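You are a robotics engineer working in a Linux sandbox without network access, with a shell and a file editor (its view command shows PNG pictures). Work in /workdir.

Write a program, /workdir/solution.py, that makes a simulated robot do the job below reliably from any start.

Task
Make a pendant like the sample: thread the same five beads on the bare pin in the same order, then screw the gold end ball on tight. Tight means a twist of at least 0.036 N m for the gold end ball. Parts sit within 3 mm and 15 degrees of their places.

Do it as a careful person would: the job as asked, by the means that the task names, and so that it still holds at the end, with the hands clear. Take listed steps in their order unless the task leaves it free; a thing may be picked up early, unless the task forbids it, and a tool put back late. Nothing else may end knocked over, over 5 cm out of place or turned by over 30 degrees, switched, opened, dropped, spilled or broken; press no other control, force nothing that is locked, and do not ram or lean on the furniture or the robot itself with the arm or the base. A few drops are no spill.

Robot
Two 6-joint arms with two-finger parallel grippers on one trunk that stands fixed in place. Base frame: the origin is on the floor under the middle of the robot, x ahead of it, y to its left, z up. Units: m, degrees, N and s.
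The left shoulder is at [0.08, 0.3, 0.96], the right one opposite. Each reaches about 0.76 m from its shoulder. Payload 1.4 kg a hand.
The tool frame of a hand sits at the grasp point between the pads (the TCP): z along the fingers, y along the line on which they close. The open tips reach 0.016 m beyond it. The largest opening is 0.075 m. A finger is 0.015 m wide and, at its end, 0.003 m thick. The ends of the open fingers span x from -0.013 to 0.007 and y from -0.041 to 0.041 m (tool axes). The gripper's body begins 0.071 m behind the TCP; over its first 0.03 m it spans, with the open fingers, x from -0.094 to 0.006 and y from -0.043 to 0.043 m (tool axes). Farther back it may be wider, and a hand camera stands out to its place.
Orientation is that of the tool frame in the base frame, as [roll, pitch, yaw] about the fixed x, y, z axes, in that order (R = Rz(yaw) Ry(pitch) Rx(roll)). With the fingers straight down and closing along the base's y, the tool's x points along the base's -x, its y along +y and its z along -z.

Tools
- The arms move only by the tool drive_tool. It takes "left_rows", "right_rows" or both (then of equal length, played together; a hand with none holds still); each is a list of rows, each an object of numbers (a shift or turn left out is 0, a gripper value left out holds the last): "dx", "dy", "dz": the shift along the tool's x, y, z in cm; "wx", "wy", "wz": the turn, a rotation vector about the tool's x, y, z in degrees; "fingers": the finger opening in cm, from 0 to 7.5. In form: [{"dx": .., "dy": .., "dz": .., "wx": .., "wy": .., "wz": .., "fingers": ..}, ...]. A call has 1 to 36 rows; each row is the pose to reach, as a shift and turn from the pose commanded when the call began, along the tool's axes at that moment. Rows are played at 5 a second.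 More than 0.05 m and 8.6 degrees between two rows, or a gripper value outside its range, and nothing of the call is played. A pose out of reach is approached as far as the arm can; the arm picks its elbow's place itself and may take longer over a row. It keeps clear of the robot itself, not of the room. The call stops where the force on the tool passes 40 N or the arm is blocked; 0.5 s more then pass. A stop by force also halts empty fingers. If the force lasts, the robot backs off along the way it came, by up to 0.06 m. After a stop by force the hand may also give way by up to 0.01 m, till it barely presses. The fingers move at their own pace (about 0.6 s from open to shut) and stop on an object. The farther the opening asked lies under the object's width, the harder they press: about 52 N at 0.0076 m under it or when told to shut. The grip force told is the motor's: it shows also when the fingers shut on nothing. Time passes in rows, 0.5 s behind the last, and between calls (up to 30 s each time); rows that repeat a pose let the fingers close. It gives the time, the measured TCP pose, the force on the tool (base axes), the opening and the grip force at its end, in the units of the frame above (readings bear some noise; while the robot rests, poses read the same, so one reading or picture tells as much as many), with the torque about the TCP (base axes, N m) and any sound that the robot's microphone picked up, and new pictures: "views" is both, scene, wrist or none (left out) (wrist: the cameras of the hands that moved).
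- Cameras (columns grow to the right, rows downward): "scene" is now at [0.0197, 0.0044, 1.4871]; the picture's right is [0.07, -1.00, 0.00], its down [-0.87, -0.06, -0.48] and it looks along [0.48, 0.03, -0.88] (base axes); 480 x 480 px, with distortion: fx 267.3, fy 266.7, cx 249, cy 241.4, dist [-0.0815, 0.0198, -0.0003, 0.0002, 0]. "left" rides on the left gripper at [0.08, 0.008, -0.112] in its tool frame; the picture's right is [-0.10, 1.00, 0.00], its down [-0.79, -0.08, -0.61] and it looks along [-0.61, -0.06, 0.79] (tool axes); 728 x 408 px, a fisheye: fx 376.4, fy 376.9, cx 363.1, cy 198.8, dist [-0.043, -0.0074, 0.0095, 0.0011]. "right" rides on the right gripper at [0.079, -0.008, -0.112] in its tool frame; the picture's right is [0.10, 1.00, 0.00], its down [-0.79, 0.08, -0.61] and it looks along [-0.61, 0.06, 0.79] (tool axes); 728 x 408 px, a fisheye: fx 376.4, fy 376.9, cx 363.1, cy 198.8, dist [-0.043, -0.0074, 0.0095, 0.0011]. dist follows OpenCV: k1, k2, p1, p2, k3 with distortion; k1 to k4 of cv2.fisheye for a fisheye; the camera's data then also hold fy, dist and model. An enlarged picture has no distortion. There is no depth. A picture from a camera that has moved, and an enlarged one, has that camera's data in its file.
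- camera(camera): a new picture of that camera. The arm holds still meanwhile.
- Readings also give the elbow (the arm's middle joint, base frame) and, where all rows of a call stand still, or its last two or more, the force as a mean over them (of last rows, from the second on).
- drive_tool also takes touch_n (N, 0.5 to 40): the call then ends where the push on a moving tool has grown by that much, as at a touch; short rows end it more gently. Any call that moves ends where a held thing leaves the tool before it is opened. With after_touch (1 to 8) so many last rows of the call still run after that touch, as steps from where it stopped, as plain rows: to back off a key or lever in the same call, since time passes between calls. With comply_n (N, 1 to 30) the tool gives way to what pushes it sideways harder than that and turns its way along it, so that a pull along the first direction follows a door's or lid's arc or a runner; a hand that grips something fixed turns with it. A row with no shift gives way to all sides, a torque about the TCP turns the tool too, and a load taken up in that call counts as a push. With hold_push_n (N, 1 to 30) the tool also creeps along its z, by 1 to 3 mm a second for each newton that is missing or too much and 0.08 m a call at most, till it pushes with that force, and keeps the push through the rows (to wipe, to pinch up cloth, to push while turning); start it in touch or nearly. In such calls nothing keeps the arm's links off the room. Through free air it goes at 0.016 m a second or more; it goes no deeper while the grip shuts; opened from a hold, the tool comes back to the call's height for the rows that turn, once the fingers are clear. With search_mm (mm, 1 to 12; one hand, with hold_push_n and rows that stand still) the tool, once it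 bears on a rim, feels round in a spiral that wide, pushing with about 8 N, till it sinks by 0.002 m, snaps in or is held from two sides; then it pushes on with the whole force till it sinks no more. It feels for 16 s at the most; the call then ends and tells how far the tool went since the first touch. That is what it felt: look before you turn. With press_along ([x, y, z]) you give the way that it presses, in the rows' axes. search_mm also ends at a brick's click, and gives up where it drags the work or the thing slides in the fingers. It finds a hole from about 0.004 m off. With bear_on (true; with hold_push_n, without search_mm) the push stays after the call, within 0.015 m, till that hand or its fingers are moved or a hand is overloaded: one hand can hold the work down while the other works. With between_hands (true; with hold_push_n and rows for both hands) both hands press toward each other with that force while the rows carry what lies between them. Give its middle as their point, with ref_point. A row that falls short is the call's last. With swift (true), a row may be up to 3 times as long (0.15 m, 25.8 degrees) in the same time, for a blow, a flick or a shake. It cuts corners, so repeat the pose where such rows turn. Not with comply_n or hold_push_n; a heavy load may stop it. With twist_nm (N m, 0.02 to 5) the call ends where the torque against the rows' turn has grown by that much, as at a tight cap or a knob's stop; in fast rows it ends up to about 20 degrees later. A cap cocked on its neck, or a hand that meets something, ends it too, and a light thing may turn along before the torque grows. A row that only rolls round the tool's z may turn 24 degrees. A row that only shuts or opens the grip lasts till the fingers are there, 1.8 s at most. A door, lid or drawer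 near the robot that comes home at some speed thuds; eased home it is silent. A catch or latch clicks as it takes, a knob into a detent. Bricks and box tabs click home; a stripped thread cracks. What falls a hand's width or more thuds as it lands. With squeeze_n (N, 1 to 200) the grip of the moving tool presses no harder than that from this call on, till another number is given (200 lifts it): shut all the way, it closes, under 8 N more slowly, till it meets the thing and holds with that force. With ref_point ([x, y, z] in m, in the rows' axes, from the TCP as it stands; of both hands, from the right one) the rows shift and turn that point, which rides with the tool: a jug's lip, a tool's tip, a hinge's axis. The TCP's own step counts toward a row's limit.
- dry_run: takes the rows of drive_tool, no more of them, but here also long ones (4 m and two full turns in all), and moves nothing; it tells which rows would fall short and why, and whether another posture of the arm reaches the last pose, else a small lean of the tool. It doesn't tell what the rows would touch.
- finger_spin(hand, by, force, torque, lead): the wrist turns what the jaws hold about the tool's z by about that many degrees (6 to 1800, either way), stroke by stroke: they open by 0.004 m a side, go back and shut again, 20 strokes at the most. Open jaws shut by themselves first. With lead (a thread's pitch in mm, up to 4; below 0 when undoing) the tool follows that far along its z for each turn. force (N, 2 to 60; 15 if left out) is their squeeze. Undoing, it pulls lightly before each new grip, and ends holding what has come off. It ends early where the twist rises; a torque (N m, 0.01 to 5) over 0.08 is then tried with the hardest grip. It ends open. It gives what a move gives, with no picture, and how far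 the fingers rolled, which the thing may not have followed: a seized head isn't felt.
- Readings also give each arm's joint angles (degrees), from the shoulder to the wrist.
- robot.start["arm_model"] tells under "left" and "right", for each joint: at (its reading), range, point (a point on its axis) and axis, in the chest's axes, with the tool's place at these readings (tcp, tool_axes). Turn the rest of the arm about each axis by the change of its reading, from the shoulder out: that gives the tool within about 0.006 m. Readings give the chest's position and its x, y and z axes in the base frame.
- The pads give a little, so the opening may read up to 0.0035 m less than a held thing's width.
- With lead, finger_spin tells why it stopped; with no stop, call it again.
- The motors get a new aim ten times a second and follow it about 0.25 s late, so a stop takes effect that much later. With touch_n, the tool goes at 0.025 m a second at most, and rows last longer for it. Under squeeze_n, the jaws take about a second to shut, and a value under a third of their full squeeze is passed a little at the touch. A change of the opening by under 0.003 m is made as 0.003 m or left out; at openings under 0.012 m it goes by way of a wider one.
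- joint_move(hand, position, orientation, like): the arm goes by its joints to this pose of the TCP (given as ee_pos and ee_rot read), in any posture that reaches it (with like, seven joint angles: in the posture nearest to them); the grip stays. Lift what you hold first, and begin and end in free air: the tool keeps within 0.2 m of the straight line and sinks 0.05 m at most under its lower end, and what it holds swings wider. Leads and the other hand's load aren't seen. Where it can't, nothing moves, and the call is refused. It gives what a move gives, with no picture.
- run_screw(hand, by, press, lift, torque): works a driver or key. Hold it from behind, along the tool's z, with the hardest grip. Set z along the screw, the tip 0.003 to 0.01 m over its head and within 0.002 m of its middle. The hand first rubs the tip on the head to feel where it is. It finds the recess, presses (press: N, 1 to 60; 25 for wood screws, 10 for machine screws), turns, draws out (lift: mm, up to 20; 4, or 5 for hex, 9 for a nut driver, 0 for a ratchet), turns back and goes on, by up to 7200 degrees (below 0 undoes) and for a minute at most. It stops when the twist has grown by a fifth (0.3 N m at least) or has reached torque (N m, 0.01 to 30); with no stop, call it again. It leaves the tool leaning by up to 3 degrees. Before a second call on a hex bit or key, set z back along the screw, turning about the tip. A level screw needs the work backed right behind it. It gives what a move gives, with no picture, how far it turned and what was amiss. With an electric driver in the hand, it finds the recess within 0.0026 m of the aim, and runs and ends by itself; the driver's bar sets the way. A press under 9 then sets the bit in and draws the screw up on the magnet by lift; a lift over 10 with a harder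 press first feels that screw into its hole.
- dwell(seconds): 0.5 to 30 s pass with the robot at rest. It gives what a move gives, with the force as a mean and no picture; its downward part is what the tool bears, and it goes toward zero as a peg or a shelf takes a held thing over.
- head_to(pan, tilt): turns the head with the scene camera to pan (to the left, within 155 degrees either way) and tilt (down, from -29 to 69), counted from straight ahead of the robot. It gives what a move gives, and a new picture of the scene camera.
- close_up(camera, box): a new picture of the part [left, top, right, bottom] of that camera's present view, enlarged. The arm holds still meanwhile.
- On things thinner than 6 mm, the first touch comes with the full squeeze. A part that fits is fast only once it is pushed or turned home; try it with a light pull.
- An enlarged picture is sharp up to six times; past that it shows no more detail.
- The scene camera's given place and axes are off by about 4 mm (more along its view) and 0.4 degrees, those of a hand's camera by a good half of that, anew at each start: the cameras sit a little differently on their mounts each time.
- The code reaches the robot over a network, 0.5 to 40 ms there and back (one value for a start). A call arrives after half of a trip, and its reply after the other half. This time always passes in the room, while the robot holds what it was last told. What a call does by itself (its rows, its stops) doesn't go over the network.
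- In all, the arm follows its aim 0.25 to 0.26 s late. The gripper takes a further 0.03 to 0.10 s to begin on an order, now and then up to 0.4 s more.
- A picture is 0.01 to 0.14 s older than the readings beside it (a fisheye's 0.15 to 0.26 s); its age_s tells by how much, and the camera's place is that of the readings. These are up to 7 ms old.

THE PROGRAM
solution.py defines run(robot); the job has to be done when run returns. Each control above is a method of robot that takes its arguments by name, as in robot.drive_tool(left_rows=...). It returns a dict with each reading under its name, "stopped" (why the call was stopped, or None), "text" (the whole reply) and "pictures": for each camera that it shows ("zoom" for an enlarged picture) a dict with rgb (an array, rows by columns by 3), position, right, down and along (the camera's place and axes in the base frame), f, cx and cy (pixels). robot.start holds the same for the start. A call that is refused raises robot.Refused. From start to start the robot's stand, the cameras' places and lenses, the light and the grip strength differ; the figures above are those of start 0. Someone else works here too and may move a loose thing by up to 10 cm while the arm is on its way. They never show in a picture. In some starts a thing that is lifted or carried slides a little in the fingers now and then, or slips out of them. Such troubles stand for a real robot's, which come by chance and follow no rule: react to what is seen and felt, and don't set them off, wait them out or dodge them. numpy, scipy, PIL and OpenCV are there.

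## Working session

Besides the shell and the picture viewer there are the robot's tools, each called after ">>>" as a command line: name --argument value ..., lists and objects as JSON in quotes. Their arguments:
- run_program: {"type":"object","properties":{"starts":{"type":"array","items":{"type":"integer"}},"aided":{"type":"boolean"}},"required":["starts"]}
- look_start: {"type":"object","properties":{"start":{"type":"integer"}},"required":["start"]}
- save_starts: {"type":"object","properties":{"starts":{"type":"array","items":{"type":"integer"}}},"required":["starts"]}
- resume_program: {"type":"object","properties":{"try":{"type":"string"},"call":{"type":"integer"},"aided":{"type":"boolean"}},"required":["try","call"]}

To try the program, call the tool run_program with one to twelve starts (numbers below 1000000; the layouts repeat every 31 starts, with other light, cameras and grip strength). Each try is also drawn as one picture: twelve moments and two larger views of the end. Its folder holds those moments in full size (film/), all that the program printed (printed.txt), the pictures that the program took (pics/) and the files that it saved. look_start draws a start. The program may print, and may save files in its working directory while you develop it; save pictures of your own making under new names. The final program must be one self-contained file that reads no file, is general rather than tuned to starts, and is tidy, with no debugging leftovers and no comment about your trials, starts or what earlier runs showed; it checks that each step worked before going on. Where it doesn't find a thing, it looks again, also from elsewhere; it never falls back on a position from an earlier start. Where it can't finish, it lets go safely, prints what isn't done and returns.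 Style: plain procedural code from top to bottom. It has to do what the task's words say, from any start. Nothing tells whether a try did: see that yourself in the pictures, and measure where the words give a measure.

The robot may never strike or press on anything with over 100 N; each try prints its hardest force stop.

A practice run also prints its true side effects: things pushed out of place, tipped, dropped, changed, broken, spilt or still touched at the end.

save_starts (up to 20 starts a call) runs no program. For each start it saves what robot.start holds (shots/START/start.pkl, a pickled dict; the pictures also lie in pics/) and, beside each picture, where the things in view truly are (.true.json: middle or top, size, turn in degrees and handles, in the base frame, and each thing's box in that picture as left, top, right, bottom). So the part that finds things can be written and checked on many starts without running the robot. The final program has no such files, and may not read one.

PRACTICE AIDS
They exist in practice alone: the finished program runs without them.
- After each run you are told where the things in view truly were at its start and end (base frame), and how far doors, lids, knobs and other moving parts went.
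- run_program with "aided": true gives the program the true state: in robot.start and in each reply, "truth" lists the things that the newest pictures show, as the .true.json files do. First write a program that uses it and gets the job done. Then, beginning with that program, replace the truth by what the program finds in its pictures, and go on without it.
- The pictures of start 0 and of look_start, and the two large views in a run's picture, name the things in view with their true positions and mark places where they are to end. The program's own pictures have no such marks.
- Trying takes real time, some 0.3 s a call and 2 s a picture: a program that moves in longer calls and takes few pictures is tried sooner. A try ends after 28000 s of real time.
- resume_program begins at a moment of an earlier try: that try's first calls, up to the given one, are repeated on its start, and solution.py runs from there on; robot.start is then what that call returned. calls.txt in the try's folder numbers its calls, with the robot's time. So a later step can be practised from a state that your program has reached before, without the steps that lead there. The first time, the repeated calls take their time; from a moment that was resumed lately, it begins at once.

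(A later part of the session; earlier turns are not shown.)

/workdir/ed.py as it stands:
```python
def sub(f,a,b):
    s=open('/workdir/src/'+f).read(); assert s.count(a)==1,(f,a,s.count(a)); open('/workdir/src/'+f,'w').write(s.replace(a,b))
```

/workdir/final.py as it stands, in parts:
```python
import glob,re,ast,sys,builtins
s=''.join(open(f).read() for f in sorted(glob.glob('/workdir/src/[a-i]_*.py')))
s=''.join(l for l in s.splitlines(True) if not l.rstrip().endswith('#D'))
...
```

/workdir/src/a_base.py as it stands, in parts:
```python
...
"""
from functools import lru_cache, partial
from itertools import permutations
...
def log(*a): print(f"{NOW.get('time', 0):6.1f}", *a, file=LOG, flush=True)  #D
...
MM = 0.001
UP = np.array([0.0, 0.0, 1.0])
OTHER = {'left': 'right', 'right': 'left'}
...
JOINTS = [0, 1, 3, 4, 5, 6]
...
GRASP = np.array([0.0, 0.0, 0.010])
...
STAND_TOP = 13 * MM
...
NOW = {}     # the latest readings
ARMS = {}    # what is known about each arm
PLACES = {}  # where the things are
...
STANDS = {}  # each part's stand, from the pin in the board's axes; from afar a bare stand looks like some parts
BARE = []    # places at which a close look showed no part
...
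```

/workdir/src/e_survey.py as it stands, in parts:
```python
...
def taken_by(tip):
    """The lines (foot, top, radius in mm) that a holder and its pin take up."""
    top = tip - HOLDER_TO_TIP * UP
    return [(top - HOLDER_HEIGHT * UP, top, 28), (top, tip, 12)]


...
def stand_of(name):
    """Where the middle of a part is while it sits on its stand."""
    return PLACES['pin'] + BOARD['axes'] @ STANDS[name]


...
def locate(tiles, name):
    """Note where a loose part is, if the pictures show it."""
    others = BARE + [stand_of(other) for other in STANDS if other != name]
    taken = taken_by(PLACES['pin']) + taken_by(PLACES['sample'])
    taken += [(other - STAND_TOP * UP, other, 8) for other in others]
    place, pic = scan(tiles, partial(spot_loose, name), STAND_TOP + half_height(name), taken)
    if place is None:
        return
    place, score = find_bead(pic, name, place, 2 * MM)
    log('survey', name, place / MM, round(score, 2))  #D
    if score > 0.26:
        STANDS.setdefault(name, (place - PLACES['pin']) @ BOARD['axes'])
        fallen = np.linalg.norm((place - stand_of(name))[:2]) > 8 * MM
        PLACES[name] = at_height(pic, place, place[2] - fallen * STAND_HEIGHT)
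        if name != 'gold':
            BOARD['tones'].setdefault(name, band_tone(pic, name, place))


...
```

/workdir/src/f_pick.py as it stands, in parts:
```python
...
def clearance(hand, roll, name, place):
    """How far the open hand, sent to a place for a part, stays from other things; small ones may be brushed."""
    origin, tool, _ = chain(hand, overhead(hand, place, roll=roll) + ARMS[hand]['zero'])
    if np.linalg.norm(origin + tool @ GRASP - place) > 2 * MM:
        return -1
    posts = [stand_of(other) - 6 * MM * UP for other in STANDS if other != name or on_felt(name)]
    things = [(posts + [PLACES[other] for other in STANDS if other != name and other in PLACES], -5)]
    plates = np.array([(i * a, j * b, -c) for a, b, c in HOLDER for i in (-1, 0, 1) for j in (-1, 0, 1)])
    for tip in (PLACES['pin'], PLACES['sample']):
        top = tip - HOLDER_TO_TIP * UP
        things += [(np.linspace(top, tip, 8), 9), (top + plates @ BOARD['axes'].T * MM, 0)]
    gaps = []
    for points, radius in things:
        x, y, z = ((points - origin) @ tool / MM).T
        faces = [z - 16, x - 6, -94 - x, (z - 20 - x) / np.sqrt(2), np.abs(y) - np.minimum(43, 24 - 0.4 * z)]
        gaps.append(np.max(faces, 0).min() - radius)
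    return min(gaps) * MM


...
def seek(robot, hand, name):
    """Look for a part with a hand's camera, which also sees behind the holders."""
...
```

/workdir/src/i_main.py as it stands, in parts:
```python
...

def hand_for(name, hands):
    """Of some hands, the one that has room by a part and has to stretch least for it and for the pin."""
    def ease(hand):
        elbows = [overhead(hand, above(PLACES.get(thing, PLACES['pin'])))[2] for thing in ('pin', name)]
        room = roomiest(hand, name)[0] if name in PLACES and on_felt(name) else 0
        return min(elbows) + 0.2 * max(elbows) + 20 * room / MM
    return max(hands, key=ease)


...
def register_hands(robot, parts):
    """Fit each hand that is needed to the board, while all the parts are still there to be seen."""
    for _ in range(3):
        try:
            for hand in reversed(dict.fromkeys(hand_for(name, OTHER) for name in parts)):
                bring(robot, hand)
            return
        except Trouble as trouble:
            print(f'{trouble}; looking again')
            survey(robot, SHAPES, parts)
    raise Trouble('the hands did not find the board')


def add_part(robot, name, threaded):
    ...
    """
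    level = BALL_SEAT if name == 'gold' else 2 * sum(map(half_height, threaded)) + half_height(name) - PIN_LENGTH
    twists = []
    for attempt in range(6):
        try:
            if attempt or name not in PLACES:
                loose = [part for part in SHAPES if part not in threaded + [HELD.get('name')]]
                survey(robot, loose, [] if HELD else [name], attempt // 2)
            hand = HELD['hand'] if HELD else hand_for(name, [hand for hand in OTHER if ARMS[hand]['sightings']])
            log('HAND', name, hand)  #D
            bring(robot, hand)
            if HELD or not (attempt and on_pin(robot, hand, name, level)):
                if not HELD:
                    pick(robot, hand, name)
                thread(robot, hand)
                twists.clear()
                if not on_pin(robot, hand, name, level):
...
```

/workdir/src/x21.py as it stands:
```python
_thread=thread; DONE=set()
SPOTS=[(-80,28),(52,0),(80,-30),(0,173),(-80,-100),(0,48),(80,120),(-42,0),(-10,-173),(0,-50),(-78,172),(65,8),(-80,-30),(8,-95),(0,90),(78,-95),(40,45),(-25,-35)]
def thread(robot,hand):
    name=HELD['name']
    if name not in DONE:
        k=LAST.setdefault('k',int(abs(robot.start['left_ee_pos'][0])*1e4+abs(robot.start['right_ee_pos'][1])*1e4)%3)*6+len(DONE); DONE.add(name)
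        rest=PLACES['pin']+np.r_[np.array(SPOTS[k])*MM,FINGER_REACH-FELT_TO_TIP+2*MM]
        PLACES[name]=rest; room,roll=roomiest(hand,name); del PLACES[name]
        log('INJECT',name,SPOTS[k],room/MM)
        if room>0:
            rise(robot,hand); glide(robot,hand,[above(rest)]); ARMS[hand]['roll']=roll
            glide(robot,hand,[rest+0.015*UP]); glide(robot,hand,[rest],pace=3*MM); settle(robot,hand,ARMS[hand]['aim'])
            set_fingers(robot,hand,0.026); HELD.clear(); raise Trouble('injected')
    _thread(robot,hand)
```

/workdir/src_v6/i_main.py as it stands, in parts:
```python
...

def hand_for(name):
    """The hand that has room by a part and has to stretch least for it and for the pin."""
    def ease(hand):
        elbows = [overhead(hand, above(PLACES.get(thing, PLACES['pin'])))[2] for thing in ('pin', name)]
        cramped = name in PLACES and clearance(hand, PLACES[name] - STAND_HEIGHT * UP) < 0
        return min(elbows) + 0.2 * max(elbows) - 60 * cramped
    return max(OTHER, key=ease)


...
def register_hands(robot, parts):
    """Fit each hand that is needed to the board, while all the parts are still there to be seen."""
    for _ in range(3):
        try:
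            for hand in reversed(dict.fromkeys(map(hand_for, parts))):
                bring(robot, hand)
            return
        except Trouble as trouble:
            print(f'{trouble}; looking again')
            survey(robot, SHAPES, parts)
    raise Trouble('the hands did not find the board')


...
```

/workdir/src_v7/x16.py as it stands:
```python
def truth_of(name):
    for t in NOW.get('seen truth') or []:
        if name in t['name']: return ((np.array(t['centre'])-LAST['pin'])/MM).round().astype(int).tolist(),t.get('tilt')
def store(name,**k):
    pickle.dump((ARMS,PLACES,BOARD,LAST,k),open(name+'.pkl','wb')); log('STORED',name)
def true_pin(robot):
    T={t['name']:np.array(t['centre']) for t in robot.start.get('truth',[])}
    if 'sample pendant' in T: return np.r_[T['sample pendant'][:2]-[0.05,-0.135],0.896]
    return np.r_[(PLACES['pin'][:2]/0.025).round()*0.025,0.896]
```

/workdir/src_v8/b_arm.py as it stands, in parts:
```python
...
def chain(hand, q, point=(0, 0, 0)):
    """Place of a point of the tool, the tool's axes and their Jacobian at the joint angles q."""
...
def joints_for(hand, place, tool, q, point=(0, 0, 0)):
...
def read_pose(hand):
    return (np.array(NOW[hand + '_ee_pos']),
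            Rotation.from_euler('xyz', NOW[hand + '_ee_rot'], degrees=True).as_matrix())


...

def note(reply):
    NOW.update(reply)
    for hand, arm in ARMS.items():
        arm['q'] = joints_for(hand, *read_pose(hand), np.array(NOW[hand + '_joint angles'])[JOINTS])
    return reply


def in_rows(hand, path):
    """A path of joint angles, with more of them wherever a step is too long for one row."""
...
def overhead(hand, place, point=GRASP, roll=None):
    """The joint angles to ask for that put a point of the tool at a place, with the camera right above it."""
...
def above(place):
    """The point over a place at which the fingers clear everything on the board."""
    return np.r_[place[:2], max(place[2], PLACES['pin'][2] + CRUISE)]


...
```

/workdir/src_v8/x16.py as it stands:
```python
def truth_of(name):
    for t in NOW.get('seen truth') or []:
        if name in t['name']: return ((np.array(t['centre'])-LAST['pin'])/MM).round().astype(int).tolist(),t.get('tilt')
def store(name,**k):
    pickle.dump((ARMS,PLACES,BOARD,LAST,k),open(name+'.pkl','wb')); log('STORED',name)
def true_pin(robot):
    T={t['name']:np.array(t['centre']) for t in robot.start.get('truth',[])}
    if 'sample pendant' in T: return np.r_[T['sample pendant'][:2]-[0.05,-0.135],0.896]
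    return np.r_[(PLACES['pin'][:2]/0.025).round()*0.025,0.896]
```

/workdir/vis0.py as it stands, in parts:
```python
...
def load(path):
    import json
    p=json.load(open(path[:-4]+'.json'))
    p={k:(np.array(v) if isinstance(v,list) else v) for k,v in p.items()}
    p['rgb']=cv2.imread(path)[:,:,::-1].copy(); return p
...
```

View /tmp/m.png

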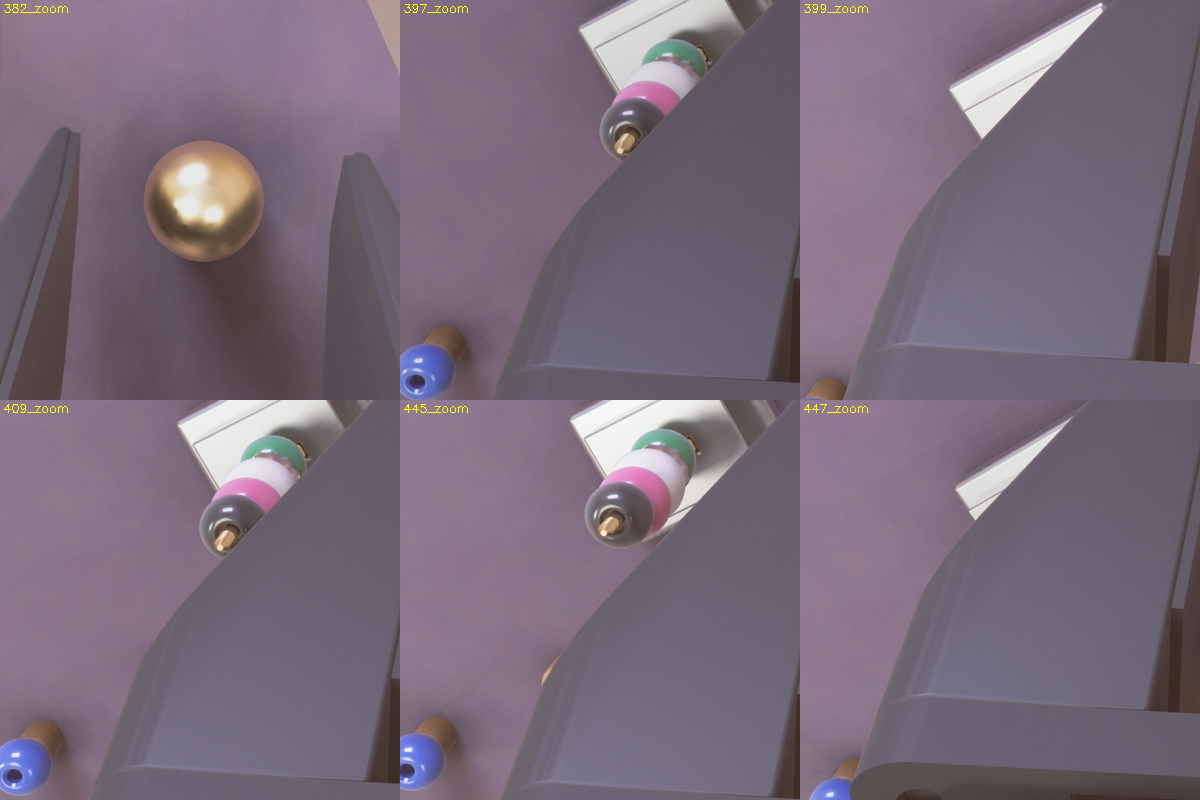

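```bash
cd /workdir; cat > /tmp/e.py <<'EOF'
import sys; sys.path.insert(0,'/workdir')
from ed import sub
sub('a_base.py','from functools import','from contextlib import suppress\nfrom functools import')
sub('b_arm.py','''def note(reply):
    NOW.update(reply)
    for hand, arm in ARMS.items():
        arm['q'] = joints_for(hand, *read_pose(hand), np.array(NOW[hand + '_joint angles'])[JOINTS])
''','''def note(reply):
    """Take in the readings. The tool's pose tells the joint angles more finely, unless the arm is stretched out."""
    NOW.update(reply)
    for hand, arm in ARMS.items():
        arm['q'] = np.array(NOW[hand + '_joint angles'])[JOINTS]
        with suppress(Trouble):
            arm['q'] = joints_for(hand, *read_pose(hand), arm['q'])
''')
sub('e_survey.py','''    others = BARE + [stand_of(other) for other in STANDS if other != name]
    taken = taken_by(PLACES['pin']) + taken_by(PLACES['sample'])
    taken += [(other - STAND_TOP * UP, other, 8) for other in others]
''','''    others = [other for other in STANDS if other != name]
    stands = BARE + [stand_of(other) for other in others]
    taken = taken_by(PLACES['pin']) + taken_by(PLACES['sample'])
    taken += [(stand - STAND_TOP * UP, stand, 8) for stand in stands]
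    taken += [(PLACES[other], PLACES[other], 8) for other in others if other in PLACES]
''')
sub('f_pick.py','''    origin, tool, _ = chain(hand, overhead(hand, place, roll=roll) + ARMS[hand]['zero'])
    if np.linalg.norm(origin + tool @ GRASP - place) > 2 * MM:
        return -1
''','''    for goal in (above(place), place):
        origin, tool, _ = chain(hand, overhead(hand, goal, roll=roll) + ARMS[hand]['zero'])
        if np.linalg.norm(origin + tool @ GRASP - goal) > 2 * MM:
            return -1
''')
sub('i_main.py','''def hand_for(name, hands):
    """Of some hands, the one that has room by a part and has to stretch least for it and for the pin."""
''','''def hand_for(name):
    """The hand that has room by a part, is fitted to the board, and has to stretch least for the part and the pin."""
''')
sub('i_main.py','''        return min(elbows) + 0.2 * max(elbows) + 20 * room / MM
    return max(hands, key=ease)
''','''        return room >= 0, bool(ARMS[hand]['sightings']), min(elbows) + 0.2 * max(elbows) + 20 * room / MM
    return max(OTHER, key=ease)
''')
sub('i_main.py',"dict.fromkeys(hand_for(name, OTHER) for name in parts)","dict.fromkeys(map(hand_for, parts))")
sub('i_main.py',"hand_for(name, [hand for hand in OTHER if ARMS[hand]['sightings']])","hand_for(name)")
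EOF
python3 /tmp/e.py; python3 - <<'EOF'
import pickle
st=pickle.load(open('/workdir/shots/0/start.pkl','rb')); print(st['arm_model']['left']['range'])
EOF
python3 final.py /tmp/final_preview.py
```

```text
[[-148.0, 173.0], [-88.0, 118.0], [0.0, 0.0], [2.0, 175.0], [-88.0, 88.0], [2.0, 178.0], [-118.0, 118.0]]
unused top: set()
long lines [] lines 1178
```

```bash
cd /workdir; cat > /tmp/e.py <<'EOF'
import sys; sys.path.insert(0,'/workdir')
from ed import sub
sub('i_main.py','''    for _ in range(3):
        try:
            for hand in reversed(dict.fromkeys(map(hand_for, parts))):
''','''    hands = dict.fromkeys(map(hand_for, parts))
    for _ in range(3):
        try:
            for hand in reversed(hands):
''')
EOF
python3 /tmp/e.py; cat >> src/x21.py <<'EOF'
_approach=approach
def approach(robot,hand,name):
    if name in DONE and name in PLACES and len(DONE)%2==0:
        was=PLACES.pop(name); seek(robot,hand,name); log('SEEK',name,(was-PLACES['pin'])/MM,(PLACES[name]-PLACES['pin'])/MM)
    return _approach(robot,hand,name)
EOF
./mk.sh x16.py x21.py
```

```text
(no output)
```

>>> run_program --starts '[0,7,24,12]' --aided true

```text
start 0: the program ran to its end; ended at 1155 s after 674 calls; force stops 0; side effects: none; picture: runs/052_start0/film.png
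truly, at the start (base frame, m): green glass bead middle [0.455, 0.11, 0.824], turned -90.0 degrees; fluted silver bead middle [0.375, -0.11, 0.823], turned -90.0 degrees; white pearl bead middle [0.38, 0.155, 0.825], turned -90.0 degrees; pink glass bead middle [0.455, 0.155, 0.824], turned -90.0 degrees; black glass bead middle [0.38, 0.065, 0.823], turned -90.0 degrees; gold end ball middle [0.375, -0.155, 0.826], turned -90.0 degrees; sample pendant middle [0.475, -0.135, 0.861], turned -90.0 degrees; blue glass bead middle [0.38, 0.11, 0.824], turned -90.0 degrees; packing drawer middle [0.503, 0.25, 0.699], slid to 0.0 (shut 0.0, open 0.28); red glass bead middle [0.375, -0.065, 0.823], turned -90.0 degrees; terminal enter key middle [0.601, -0.174, 0.827], slid to -0.0 (shut 0.0, open 0.002); terminal zero key middle [0.601, -0.15, 0.827], slid to -0.0 (shut 0.0, open 0.002); terminal nine key middle [0.622, -0.174, 0.827], slid to -0.0 (shut 0.0, open 0.002); terminal clear key middle [0.601, -0.126, 0.827], slid to -0.0 (shut 0.0, open 0.002); terminal eight key middle [0.622, -0.15, 0.827], slid to -0.0 (shut 0.0, open 0.002); terminal six key middle [0.643, -0.174, 0.827], slid to -0.0 (shut 0.0, open 0.002)
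truly, at the end (base frame, m): green glass bead middle [0.425, 0.0, 0.841], turned -100.0 degrees; fluted silver bead middle [0.425, 0.0, 0.851], turned -90.0 degrees; white pearl bead middle [0.425, 0.0, 0.862], turned -97.0 degrees; pink glass bead middle [0.425, 0.0, 0.874], turned -113.0 degrees; black glass bead middle [0.425, 0.0, 0.884], turned -97.0 degrees; gold end ball middle [0.425, 0.0, 0.895], turned -157.0 degrees; sample pendant middle [0.475, -0.135, 0.861], turned -90.0 degrees; blue glass bead middle [0.38, 0.11, 0.824], turned -90.0 degrees; packing drawer middle [0.503, 0.25, 0.699], slid to 0.0 (shut 0.0, open 0.28); red glass bead middle [0.375, -0.065, 0.823], turned -90.0 degrees; terminal enter key middle [0.601, -0.174, 0.827], slid to -0.0 (shut 0.0, open 0.002); terminal zero key middle [0.601, -0.15, 0.827], slid to -0.0 (shut 0.0, open 0.002); terminal nine key middle [0.622, -0.174, 0.827], slid to -0.0 (shut 0.0, open 0.002); terminal eight key middle [0.622, -0.15, 0.827], slid to -0.0 (shut 0.0, open 0.002); terminal clear key middle [0.601, -0.126, 0.827], slid to -0.0 (shut 0.0, open 0.002); terminal six key middle [0.643, -0.174, 0.827], slid to -0.0 (shut 0.0, open 0.002)
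truly, parts that move: packing drawer slides from 0 (shut) to 280 (open) mm: 0 at the start, 0 to 0 on the way, 0 at the end; terminal enter key slides from 0 (shut) to 2 (open) mm: -0 at the start, -0 to -0 on the way, -0 at the end; terminal zero key slides from 0 (shut) to 2 (open) mm: -0 at the start, -0 to -0 on the way, -0 at the end; terminal nine key slides from 0 (shut) to 2 (open) mm: -0 at the start, -0 to -0 on the way, -0 at the end; terminal clear key slides from 0 (shut) to 2 (open) mm: -0 at the start, -0 to -0 on the way, -0 at the end; terminal eight key slides from 0 (shut) to 2 (open) mm: -0 at the start, -0 to -0 on the way, -0 at the end; terminal six key slides from 0 (shut) to 2 (open) mm: -0 at the start, -0 to -0 on the way, -0 at the end; terminal seven key slides from 0 (shut) to 2 (open) mm: -0 at the start, -0 to -0 on the way, -0 at the end
injected; looking again
injected; looking again
  return _methods._mean(a, axis=axis, dtype=dtype,
  ret = um.true_divide(
injected; looking again
injected; looking again
the black part is not where it was; looking again
Done: green, silver, white, pink, black and the gold ball, screwed tight.

start 7: the program ran to its end; ended at 1100 s after 634 calls; force stops 0; side effects: none; picture: runs/052_start7/film.png
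truly, at the start (base frame, m): green glass bead middle [0.555, 0.11, 0.824], turned -90.0 degrees; fluted silver bead middle [0.475, -0.11, 0.823], turned -90.0 degrees; white pearl bead middle [0.48, 0.155, 0.825], turned -90.0 degrees; pink glass bead middle [0.555, 0.155, 0.824], turned -90.0 degrees; black glass bead middle [0.48, 0.065, 0.823], turned -90.0 degrees; gold end ball middle [0.475, -0.155, 0.826], turned -90.0 degrees; blue glass bead middle [0.48, 0.11, 0.824], turned -90.0 degrees; sample pendant middle [0.575, -0.135, 0.861], turned -90.0 degrees; red glass bead middle [0.475, -0.065, 0.823], turned -90.0 degrees; packing drawer middle [0.603, 0.25, 0.699], slid to 0.0 (shut 0.0, open 0.28); bare pendant pin middle [0.525, 0.0, 0.857], turned -90.0 degrees; bead board middle [0.525, 0.0, 0.816], turned -90.0 degrees; terminal enter key middle [0.701, -0.174, 0.827], slid to -0.0 (shut 0.0, open 0.002); terminal zero key middle [0.701, -0.15, 0.827], slid to -0.0 (shut 0.0, open 0.002); terminal clear key middle [0.701, -0.126, 0.827], slid to -0.0 (shut 0.0, open 0.002); terminal eight key middle [0.722, -0.15, 0.827], slid to -0.0 (shut 0.0, open 0.002)
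truly, at the end (base frame, m): green glass bead middle [0.526, 0.0, 0.841], turned -99.0 degrees; fluted silver bead middle [0.525, 0.0, 0.851], turned -91.0 degrees; white pearl bead middle [0.525, 0.0, 0.862], turned -92.0 degrees; pink glass bead middle [0.525, 0.0, 0.874], turned -113.0 degrees; black glass bead middle [0.525, 0.0, 0.884], turned -96.0 degrees; gold end ball middle [0.525, 0.0, 0.895], turned 179.0 degrees; blue glass bead middle [0.48, 0.11, 0.824], turned -90.0 degrees; sample pendant middle [0.575, -0.135, 0.861], turned -90.0 degrees; red glass bead middle [0.475, -0.065, 0.823], turned -90.0 degrees; packing drawer middle [0.603, 0.25, 0.699], slid to 0.0 (shut 0.0, open 0.28)
truly, parts that move: packing drawer slides from 0 (shut) to 280 (open) mm: 0 at the start, 0 to 0 on the way, 0 at the end; terminal enter key slides from 0 (shut) to 2 (open) mm: -0 at the start, -0 to -0 on the way, -0 at the end; terminal zero key slides from 0 (shut) to 2 (open) mm: -0 at the start, -0 to -0 on the way, -0 at the end; terminal clear key slides from 0 (shut) to 2 (open) mm: -0 at the start, -0 to -0 on the way, -0 at the end; terminal eight key slides from 0 (shut) to 2 (open) mm: -0 at the start, -0 to -0 on the way, -0 at the end; terminal six key slides from 0 (shut) to 2 (open) mm: -0 at the start, -0 to -0 on the way, -0 at the end; terminal seven key slides from 0 (shut) to 2 (open) mm: -0 at the start, -0 to -0 on the way, -0 at the end; pink ring box lid turns from 0 (shut) to 100 (open) degrees: -0 at the start, -0 to -0 on the way, -0 at the end
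injected; looking again
injected; looking again
injected; looking again
the black part is not where it was; looking again
Done: green, silver, white, pink, black and the gold ball, screwed tight.

start 24: the program ran to its end; ended at 735 s after 405 calls; force stops 0; side effects: none; picture: runs/052_start24/film.png
truly, at the start (base frame, m): green glass bead middle [0.505, 0.01, 0.824], turned -90.0 degrees; fluted silver bead middle [0.425, -0.21, 0.823], turned -90.0 degrees; white pearl bead middle [0.43, 0.055, 0.825], turned -90.0 degrees; pink glass bead middle [0.505, 0.055, 0.824], turned -90.0 degrees; black glass bead middle [0.43, -0.035, 0.823], turned -90.0 degrees; gold end ball middle [0.425, -0.255, 0.826], turned -90.0 degrees; sample pendant middle [0.525, -0.235, 0.861], turned -90.0 degrees; red glass bead middle [0.425, -0.165, 0.823], turned -90.0 degrees; bare pendant pin middle [0.475, -0.1, 0.857], turned -90.0 degrees; bead board middle [0.475, -0.1, 0.816], turned -90.0 degrees; terminal enter key middle [0.651, -0.274, 0.827], slid to -0.0 (shut 0.0, open 0.002); terminal zero key middle [0.651, -0.25, 0.827], slid to -0.0 (shut 0.0, open 0.002); terminal clear key middle [0.651, -0.226, 0.827], slid to -0.0 (shut 0.0, open 0.002); terminal nine key middle [0.672, -0.274, 0.827], slid to -0.0 (shut 0.0, open 0.002); terminal eight key middle [0.672, -0.25, 0.827], slid to -0.0 (shut 0.0, open 0.002); packing drawer middle [0.553, 0.15, 0.699], slid to 0.0 (shut 0.0, open 0.28)
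truly, at the end (base frame, m): green glass bead middle [0.476, -0.099, 0.841], turned -87.0 degrees; fluted silver bead middle [0.475, -0.099, 0.851], turned -89.0 degrees; white pearl bead middle [0.476, -0.099, 0.862], turned -97.0 degrees; pink glass bead middle [0.475, -0.099, 0.874], turned -98.0 degrees; black glass bead middle [0.395, 0.07, 0.813], turned -79.0 degrees; gold end ball middle [0.425, -0.255, 0.826], turned -90.0 degrees; sample pendant middle [0.525, -0.235, 0.861], turned -90.0 degrees; red glass bead middle [0.425, -0.165, 0.823], turned -90.0 degrees; bare pendant pin middle [0.475, -0.1, 0.857], turned -90.0 degrees; bead board middle [0.475, -0.1, 0.816], turned -90.0 degrees; terminal enter key middle [0.651, -0.274, 0.827], slid to -0.0 (shut 0.0, open 0.002); terminal zero key middle [0.651, -0.25, 0.827], slid to -0.0 (shut 0.0, open 0.002); terminal nine key middle [0.672, -0.274, 0.827], slid to -0.0 (shut 0.0, open 0.002); terminal clear key middle [0.651, -0.226, 0.827], slid to -0.0 (shut 0.0, open 0.002); terminal eight key middle [0.672, -0.25, 0.827], slid to -0.0 (shut 0.0, open 0.002); terminal seven key middle [0.672, -0.226, 0.827], slid to -0.0 (shut 0.0, open 0.002)
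truly, parts that move: terminal enter key slides from 0 (shut) to 2 (open) mm: -0 at the start, -0 to -0 on the way, -0 at the end; terminal zero key slides from 0 (shut) to 2 (open) mm: -0 at the start, -0 to -0 on the way, -0 at the end; terminal clear key slides from 0 (shut) to 2 (open) mm: -0 at the start, -0 to -0 on the way, -0 at the end; terminal nine key slides from 0 (shut) to 2 (open) mm: -0 at the start, -0 to -0 on the way, -0 at the end; terminal eight key slides from 0 (shut) to 2 (open) mm: -0 at the start, -0 to -0 on the way, -0 at the end; packing drawer slides from 0 (shut) to 280 (open) mm: 0 at the start, 0 to 0 on the way, 0 at the end; terminal seven key slides from 0 (shut) to 2 (open) mm: -0 at the start, -0 to -0 on the way, -0 at the end; terminal six key slides from 0 (shut) to 2 (open) mm: -0 at the start, -0 to -0 on the way, -0 at the end
injected; looking again
  return _methods._mean(a, axis=axis, dtype=dtype,
  ret = um.true_divide(
injected; looking again
injected; looking again
the black part is nowhere on the board; looking again
the black part is nowhere on the board; looking again
the black part is not where it was; looking again
the black part is not where it was; looking again
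the black part is nowhere on the board; looking again
Not done: the black part could not be put in its place.
Still to be put in place: black, gold end ball.

start 12: the program ran to its end; ended at 1148 s after 676 calls; force stops 0; side effects: none; picture: runs/052_start12/film.png
truly, at the start (base frame, m): green glass bead middle [0.455, -0.04, 0.824], turned -90.0 degrees; fluted silver bead middle [0.375, -0.26, 0.823], turned -90.0 degrees; white pearl bead middle [0.38, 0.005, 0.825], turned -90.0 degrees; pink glass bead middle [0.455, 0.005, 0.824], turned -90.0 degrees; black glass bead middle [0.38, -0.085, 0.823], turned -90.0 degrees; gold end ball middle [0.375, -0.305, 0.826], turned -90.0 degrees; sample pendant middle [0.475, -0.285, 0.861], turned -90.0 degrees; red glass bead middle [0.375, -0.215, 0.823], turned -90.0 degrees; bare pendant pin middle [0.425, -0.15, 0.857], turned -90.0 degrees; bead board middle [0.425, -0.15, 0.816], turned -90.0 degrees; terminal zero key middle [0.601, -0.3, 0.827], slid to -0.0 (shut 0.0, open 0.002); terminal clear key middle [0.601, -0.276, 0.827], slid to -0.0 (shut 0.0, open 0.002); terminal enter key middle [0.601, -0.324, 0.827], slid to -0.0 (shut 0.0, open 0.002); terminal eight key middle [0.622, -0.3, 0.827], slid to -0.0 (shut 0.0, open 0.002); terminal seven key middle [0.622, -0.276, 0.827], slid to -0.0 (shut 0.0, open 0.002); terminal nine key middle [0.622, -0.324, 0.827], slid to -0.0 (shut 0.0, open 0.002)
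truly, at the end (base frame, m): green glass bead middle [0.426, -0.149, 0.841], turned -105.0 degrees; fluted silver bead middle [0.426, -0.15, 0.851], turned -48.0 degrees; white pearl bead middle [0.426, -0.15, 0.862], turned -113.0 degrees; pink glass bead middle [0.426, -0.15, 0.874], turned -107.0 degrees; black glass bead middle [0.426, -0.15, 0.884], turned -108.0 degrees; gold end ball middle [0.426, -0.15, 0.895], turned -157.0 degrees; sample pendant middle [0.476, -0.285, 0.861], turned -90.0 degrees; red glass bead middle [0.376, -0.215, 0.823], turned -90.0 degrees; bare pendant pin middle [0.426, -0.15, 0.857], turned -92.0 degrees; terminal enter key middle [0.601, -0.324, 0.827], slid to -0.0 (shut 0.0, open 0.002); bead board middle [0.426, -0.15, 0.816], turned -90.0 degrees; terminal zero key middle [0.601, -0.3, 0.827], slid to -0.0 (shut 0.0, open 0.002); terminal clear key middle [0.601, -0.276, 0.827], slid to -0.0 (shut 0.0, open 0.002); terminal nine key middle [0.622, -0.324, 0.827], slid to -0.0 (shut 0.0, open 0.002); terminal eight key middle [0.622, -0.3, 0.827], slid to -0.0 (shut 0.0, open 0.002); terminal seven key middle [0.622, -0.276, 0.827], slid to -0.0 (shut 0.0, open 0.002)
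truly, parts that move: terminal zero key slides from 0 (shut) to 2 (open) mm: -0 at the start, -0 to -0 on the way, -0 at the end; terminal clear key slides from 0 (shut) to 2 (open) mm: -0 at the start, -0 to -0 on the way, -0 at the end; terminal enter key slides from 0 (shut) to 2 (open) mm: -0 at the start, -0 to -0 on the way, -0 at the end; terminal eight key slides from 0 (shut) to 2 (open) mm: -0 at the start, -0 to -0 on the way, -0 at the end; terminal seven key slides from 0 (shut) to 2 (open) mm: -0 at the start, -0 to -0 on the way, -0 at the end; terminal nine key slides from 0 (shut) to 2 (open) mm: -0 at the start, -0 to -0 on the way, -0 at the end; packing drawer slides from 0 (shut) to 280 (open) mm: 0 at the start, 0 to 0 on the way, 0 at the end; pink ring box lid turns from 0 (shut) to 100 (open) degrees: -0 at the start, -0 to -0 on the way, -0 at the end
injected; looking again
injected; looking again
the fingers have no room by the silver part; looking again
the fingers have no room by the silver part; looking again
the fingers have no room by the silver part; looking again
injected; looking again
injected; looking again
Done: green, silver, white, pink, black and the gold ball, screwed tight.
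```

```bash
cd /workdir; cp final_v8.py solution.py; for s in 0 7 24 12; do echo "== $s"; grep -E 'SEEK|TROUBLE the' runs/052_start$s/dbg.txt | cut -c1-130; done; echo; grep -A400 'INJECT black' runs/052_start24/dbg.txt | grep -E 'survey black|first|TROUBLE|HAND' | cut -c1-110; echo; grep -A200 'INJECT silver' runs/052_start12/dbg.txt | grep -E 'INJECT|survey silver|first|TROUBLE|HAND|room|RESULT' | cut -c1-110 | head -40; for s in 0 7; do grep -A60 'INJECT black' runs/052_start$s/dbg.txt | grep -E 'INJECT|survey black|first' | cut -c1-110; done
```

```text
== 0
 287.7 SEEK silver [-40.48  -0.6  -83.  ] [-40.93  -0.29 -83.  ]
 494.6 SEEK pink [  2.69 -45.85 -82.  ] [  1.89 -47.03 -82.  ]
 613.2 TROUBLE the black part is not where it was
== 7
 397.2 SEEK pink [  0.72 176.06 -82.  ] [ -0.55 176.05 -82.  ]
 525.9 TROUBLE the black part is not where it was
== 24
 178.3 SEEK silver [-42.61   0.36 -83.  ] [-43.15   0.47 -83.  ]
 528.0 TROUBLE the black part is nowhere on the board
 591.8 TROUBLE the black part is nowhere on the board
 630.8 TROUBLE the black part is not where it was
 657.0 TROUBLE the black part is not where it was
 721.0 TROUBLE the black part is nowhere on the board
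== 12
 234.4 SEEK silver [ 13.03 -92.76 -83.  ] [ 12.87 -92.24 -83.  ]
 241.9 TROUBLE the fingers have no room by the silver part
 266.7 SEEK silver [ 12.91 -92.52 -83.  ] [ 14.57 -92.46 -83.  ]
 274.7 TROUBLE the fingers have no room by the silver part
 301.6 SEEK silver [ 13.13 -92.66 -83.  ] [ 14.68 -92.29 -83.  ]
 309.8 TROUBLE the fingers have no room by the silver part
 336.1 SEEK silver [ 13.25 -92.59 -83.  ] [ 12.06 -92.92 -83.  ]

 468.2 TROUBLE injected
 480.1 survey black [418.68 -36.97 825.55] 0.17
 489.2 survey black [418.44 -35.2  825.55] 0.23
 499.6 survey black [419.89 -38.26 825.55] 0.23
 508.5 survey black [419.75 -36.51 823.58] 0.17
 508.5 HAND black right
 520.9 survey black [423.19 -45.68 823.58] 0.17
 524.0 survey black [ 496.16 -116.6   823.58] 0.14
 528.0 survey black [ 415.5  -103.57  823.58] 0.19
 528.0 TROUBLE the black part is nowhere on the board
 537.0 survey black [418.57 -35.34 825.55] 0.2
 547.7 survey black [419.9  -38.05 825.55] 0.15
 558.9 survey black [419.71 -36.46 823.58] 0.16
 569.5 survey black [418.69 -37.02 825.55] 0.19
 569.5 HAND black right
 584.4 survey black [422.72 -45.49 825.55] 0.18
 587.7 survey black [494.87 -86.55 825.55] 0.13
 591.8 survey black [ 417.17 -103.23  825.55] 0.2
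 591.8 TROUBLE the black part is nowhere on the board
 600.6 survey black [418.57 -35.2  825.55] 0.18
 611.1 survey black [419.82 -38.32 825.55] 0.46
 611.1 HAND black right
 630.8 first black 0.09 vs map [ 3.91 -3.34] ([-80, 170, -83], 0)
 630.8 TROUBLE the black part is not where it was
 640.0 survey black [382.42  63.15 825.55] 0.38
 640.0 HAND black right
 657.0 first black 0.2 vs map [0.42 2.96] ([-80, 170, -83], 0)
 657.0 TROUBLE the black part is not where it was
 678.0 survey black [ 539.89 -104.56  823.58] 0.15
 698.0 HAND black right
 713.3 survey black [494.85  -2.12 825.55] 0.18
 716.8 survey black [ 495.3  -120.81  825.55] 0.19
 721.0 survey black [410.3  -99.71 825.55] 0.21
 721.0 TROUBLE the black part is nowhere on the board

 193.1 INJECT silver (8, -95) 6.677147456541512
 206.5 TROUBLE injected
 215.1 survey silver [ 432.14 -242.7   831.17] 0.52
 215.1 room silver left [-1000. -1000. -1000.]
 215.1 room silver right [ -0.55 -21.34 -43.92]
 215.1 HAND silver right
 232.4 RESULT silver ([13, -92, -83], 0) tone 0.0 0.18 [-9.73 10.51]
 234.4 survey silver [ 437.96 -242.13  831.17] 0.45
 241.9 room silver right [ -0.63 -21.29 -44.2 ]
 241.9 TROUBLE the fingers have no room by the silver part
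 247.2 survey silver [ 430.   -243.07  831.17] 0.51
 247.2 room silver left [-1000. -1000. -1000.]
 247.2 room silver right [ -0.41 -21.1  -44.27]
 247.2 HAND silver right
 264.7 RESULT silver ([13, -92, -83], 0) tone 0.0 0.18 [-9.14  9.64]
 266.7 survey silver [ 437.69 -242.53  831.17] 0.47
 274.7 room silver right [ -1.68 -22.76 -42.45]
 274.7 TROUBLE the fingers have no room by the silver part
 279.8 survey silver [ 430.01 -243.16  831.17] 0.51
 279.8 room silver left [-1000. -1000. -1000.]
 279.8 room silver right [ -0.52 -21.25 -44.04]
 279.8 HAND silver right
 299.7 RESULT silver ([13, -92, -83], 0) tone 0.0 0.19 [-8.28 10.17]
 301.6 survey silver [ 437.53 -242.38  831.17] 0.46
 309.8 room silver right [ -1.7  -22.88 -42.39]
 309.8 TROUBLE the fingers have no room by the silver part
 315.4 survey silver [ 432.77 -241.    833.  ] 0.52
 315.4 room silver left [-1000. -1000. -1000.]
 315.4 room silver right [ -0.66 -21.42 -43.9 ]
 315.4 HAND silver right
 334.3 RESULT silver ([13, -92, -83], 0) tone 0.03 0.18 [-9.95  9.28]
 336.1 survey silver [ 437.75 -241.8   833.  ] 0.42
 343.7 room silver right [  0.53 -20.15 -45.16]
 345.6 first silver 0.78 vs map [-3.18 -3.97] ([13, -92, -83], 0)
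 411.1 RESULT silver ([0, 1, -45], 0) tone 0.0 0.57 [-0.29 -3.52]
 411.1 HAND white right
 416.0 first white 0.86 vs map [2.79 3.12] ([-45, 155, -71], 0)
 433.2 room white right [    8.38     7.74 -1000.  ]
 433.2 INJECT white (0, 90) 8.383904698700857
 446.5 TROUBLE injected
 561.5 INJECT black (-78, 172) 15.0
 584.6 survey black [372.2   60.92 826.13] 0.18
 595.1 survey black [371.76  60.65 828.16] 0.36
 613.2 first black 0.16 vs map [5.66 0.06] ([-81, 173, -83], 0)
 632.3 survey black [338.1  167.24 824.97] 0.43
 651.5 first black 0.81 vs map [-0.22  1.47] ([-81, 173, -83], 0)
 479.6 INJECT black (-80, -100) 15.0
 506.9 survey black [469.91  69.67 823.89] 0.39
 525.9 first black 0.2 vs map [4.69 2.04] ([-81, -101, -83], 0)
 535.6 survey black [432.6  -92.74 825.75] 0.4
 555.2 first black 0.83 vs map [ 2.42 -3.89] ([-81, -101, -83], 0)
 620.0 first gold 0.76 vs map [-0.14 -3.23] ([-50, -155, -70], 0)
```

```bash
cd /workdir; ls; wc -l src/*; cat mk.sh; cat final.py; cmp solution.py final_v8.py
```

```text
__pycache__
an26.py
an28.py
an29.py
cal1.py
cal2.py
cal3.py
calres.pkl
col.pkl
col1.py
d6.py
e1.py
e2.py
e3.py
e4.py
e5.py
e6.py
ed.py
final.py
final_v8.py
kin.py
kin2.py
lib0.py
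marg.py
mk.sh
mont.py
obs.pkl
off.py
pics
plot.py
runs
shots
sizes.py
solution.py
src
src_old
src_v2
src_v3
src_v4
src_v5
src_v6
src_v7
src_v8
start0
summ.py
t27.py
t_absent.py
t_clear.py
t_clear2.py
t_edge.py
t_edge2.py
t_fin.py
t_grip.py
t_lead.py
t_lead2.py
t_lead3.py
t_mouth.py
t_onpin.py
t_park.py
t_reach.py
t_roll.py
t_room.py
t_stack.py
t_stack2.py
t_survey.py
t_swing.py
t_tips.py
t_tips2.py
t_tips3.py
t_tone.py
tab.py
tips1.py
vis0.py
vis1.py
  107 src/a_base.py
  185 src/b_arm.py
  224 src/c_vis.py
  117 src/d_cal.py
  163 src/e_survey.py
  130 src/f_pick.py
   94 src/g_thread.py
   66 src/h_screw.py
  134 src/i_main.py
   13 src/x0.py
   92 src/x1.py
   24 src/x10.py
   27 src/x11.py
   33 src/x12.py
   34 src/x13.py
   43 src/x14.py
   30 src/x15.py
    9 src/x16.py
   17 src/x17.py
   11 src/x18.py
   22 src/x19.py
   33 src/x2.py
   19 src/x20.py
   19 src/x21.py
   25 src/x3.py
   84 src/x4.py
   27 src/x5.py
   39 src/x6.py
    9 src/x6b.py
   35 src/x7.py
    6 src/x7b.py
   21 src/x8.py
   40 src/x9.py
 1932 total
#!/bin/bash
cd /workdir/src && cat [a-i]_*.py "$@" > ../solution.py && cd .. && python3 -m py_compile solution.py
import glob,re,ast,sys,builtins
s=''.join(open(f).read() for f in sorted(glob.glob('/workdir/src/[a-i]_*.py')))
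s=''.join(l for l in s.splitlines(True) if not l.rstrip().endswith('#D'))
s=re.sub(r", tag=(None|name|'\w+')","",s)
assert 'tag' not in re.findall(r'\w+',s) and 'log(' not in s.replace('np.log(','')
tree=ast.parse(s)
loads={n.id for n in ast.walk(tree) if isinstance(n,ast.Name) and isinstance(n.ctx,ast.Load)}
top=set()
for n in tree.body:
    if isinstance(n,(ast.FunctionDef,ast.ClassDef)): top.add(n.name)
    elif isinstance(n,ast.Assign): top|={m.id for t in n.targets for m in ast.walk(t) if isinstance(m,ast.Name)}
    elif isinstance(n,(ast.Import,ast.ImportFrom)): top|={a.asname or a.name for a in n.names}
print('unused top:',top-loads-{'run'})
for f in tree.body:
    if isinstance(f,ast.FunctionDef):
        st={n.id for n in ast.walk(f) if isinstance(n,ast.Name) and isinstance(n.ctx,ast.Store)}|{a.arg for a in ast.walk(f) if isinstance(a,ast.arg)}|{n.name for n in ast.walk(f) if isinstance(n,(ast.FunctionDef,ast.ExceptHandler)) and n is not f and n.name}
        ld={n.id for n in ast.walk(f) if isinstance(n,ast.Name) and isinstance(n.ctx,ast.Load)}
        if st-ld-{'_'}: print(f.name,'unused',st-ld-{'_'})
        if ld-st-top-set(dir(builtins)): print(f.name,'UNDEFINED',ld-st-top-set(dir(builtins)))
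        if st&top: print(f.name,'shadows',st&top)
print('long lines',[i+1 for i,l in enumerate(s.split('\n')) if len(l)>120], 'lines',s.count('\n'))
open(sys.argv[1] if len(sys.argv)>1 else '/workdir/solution.py','w').write(s)
```

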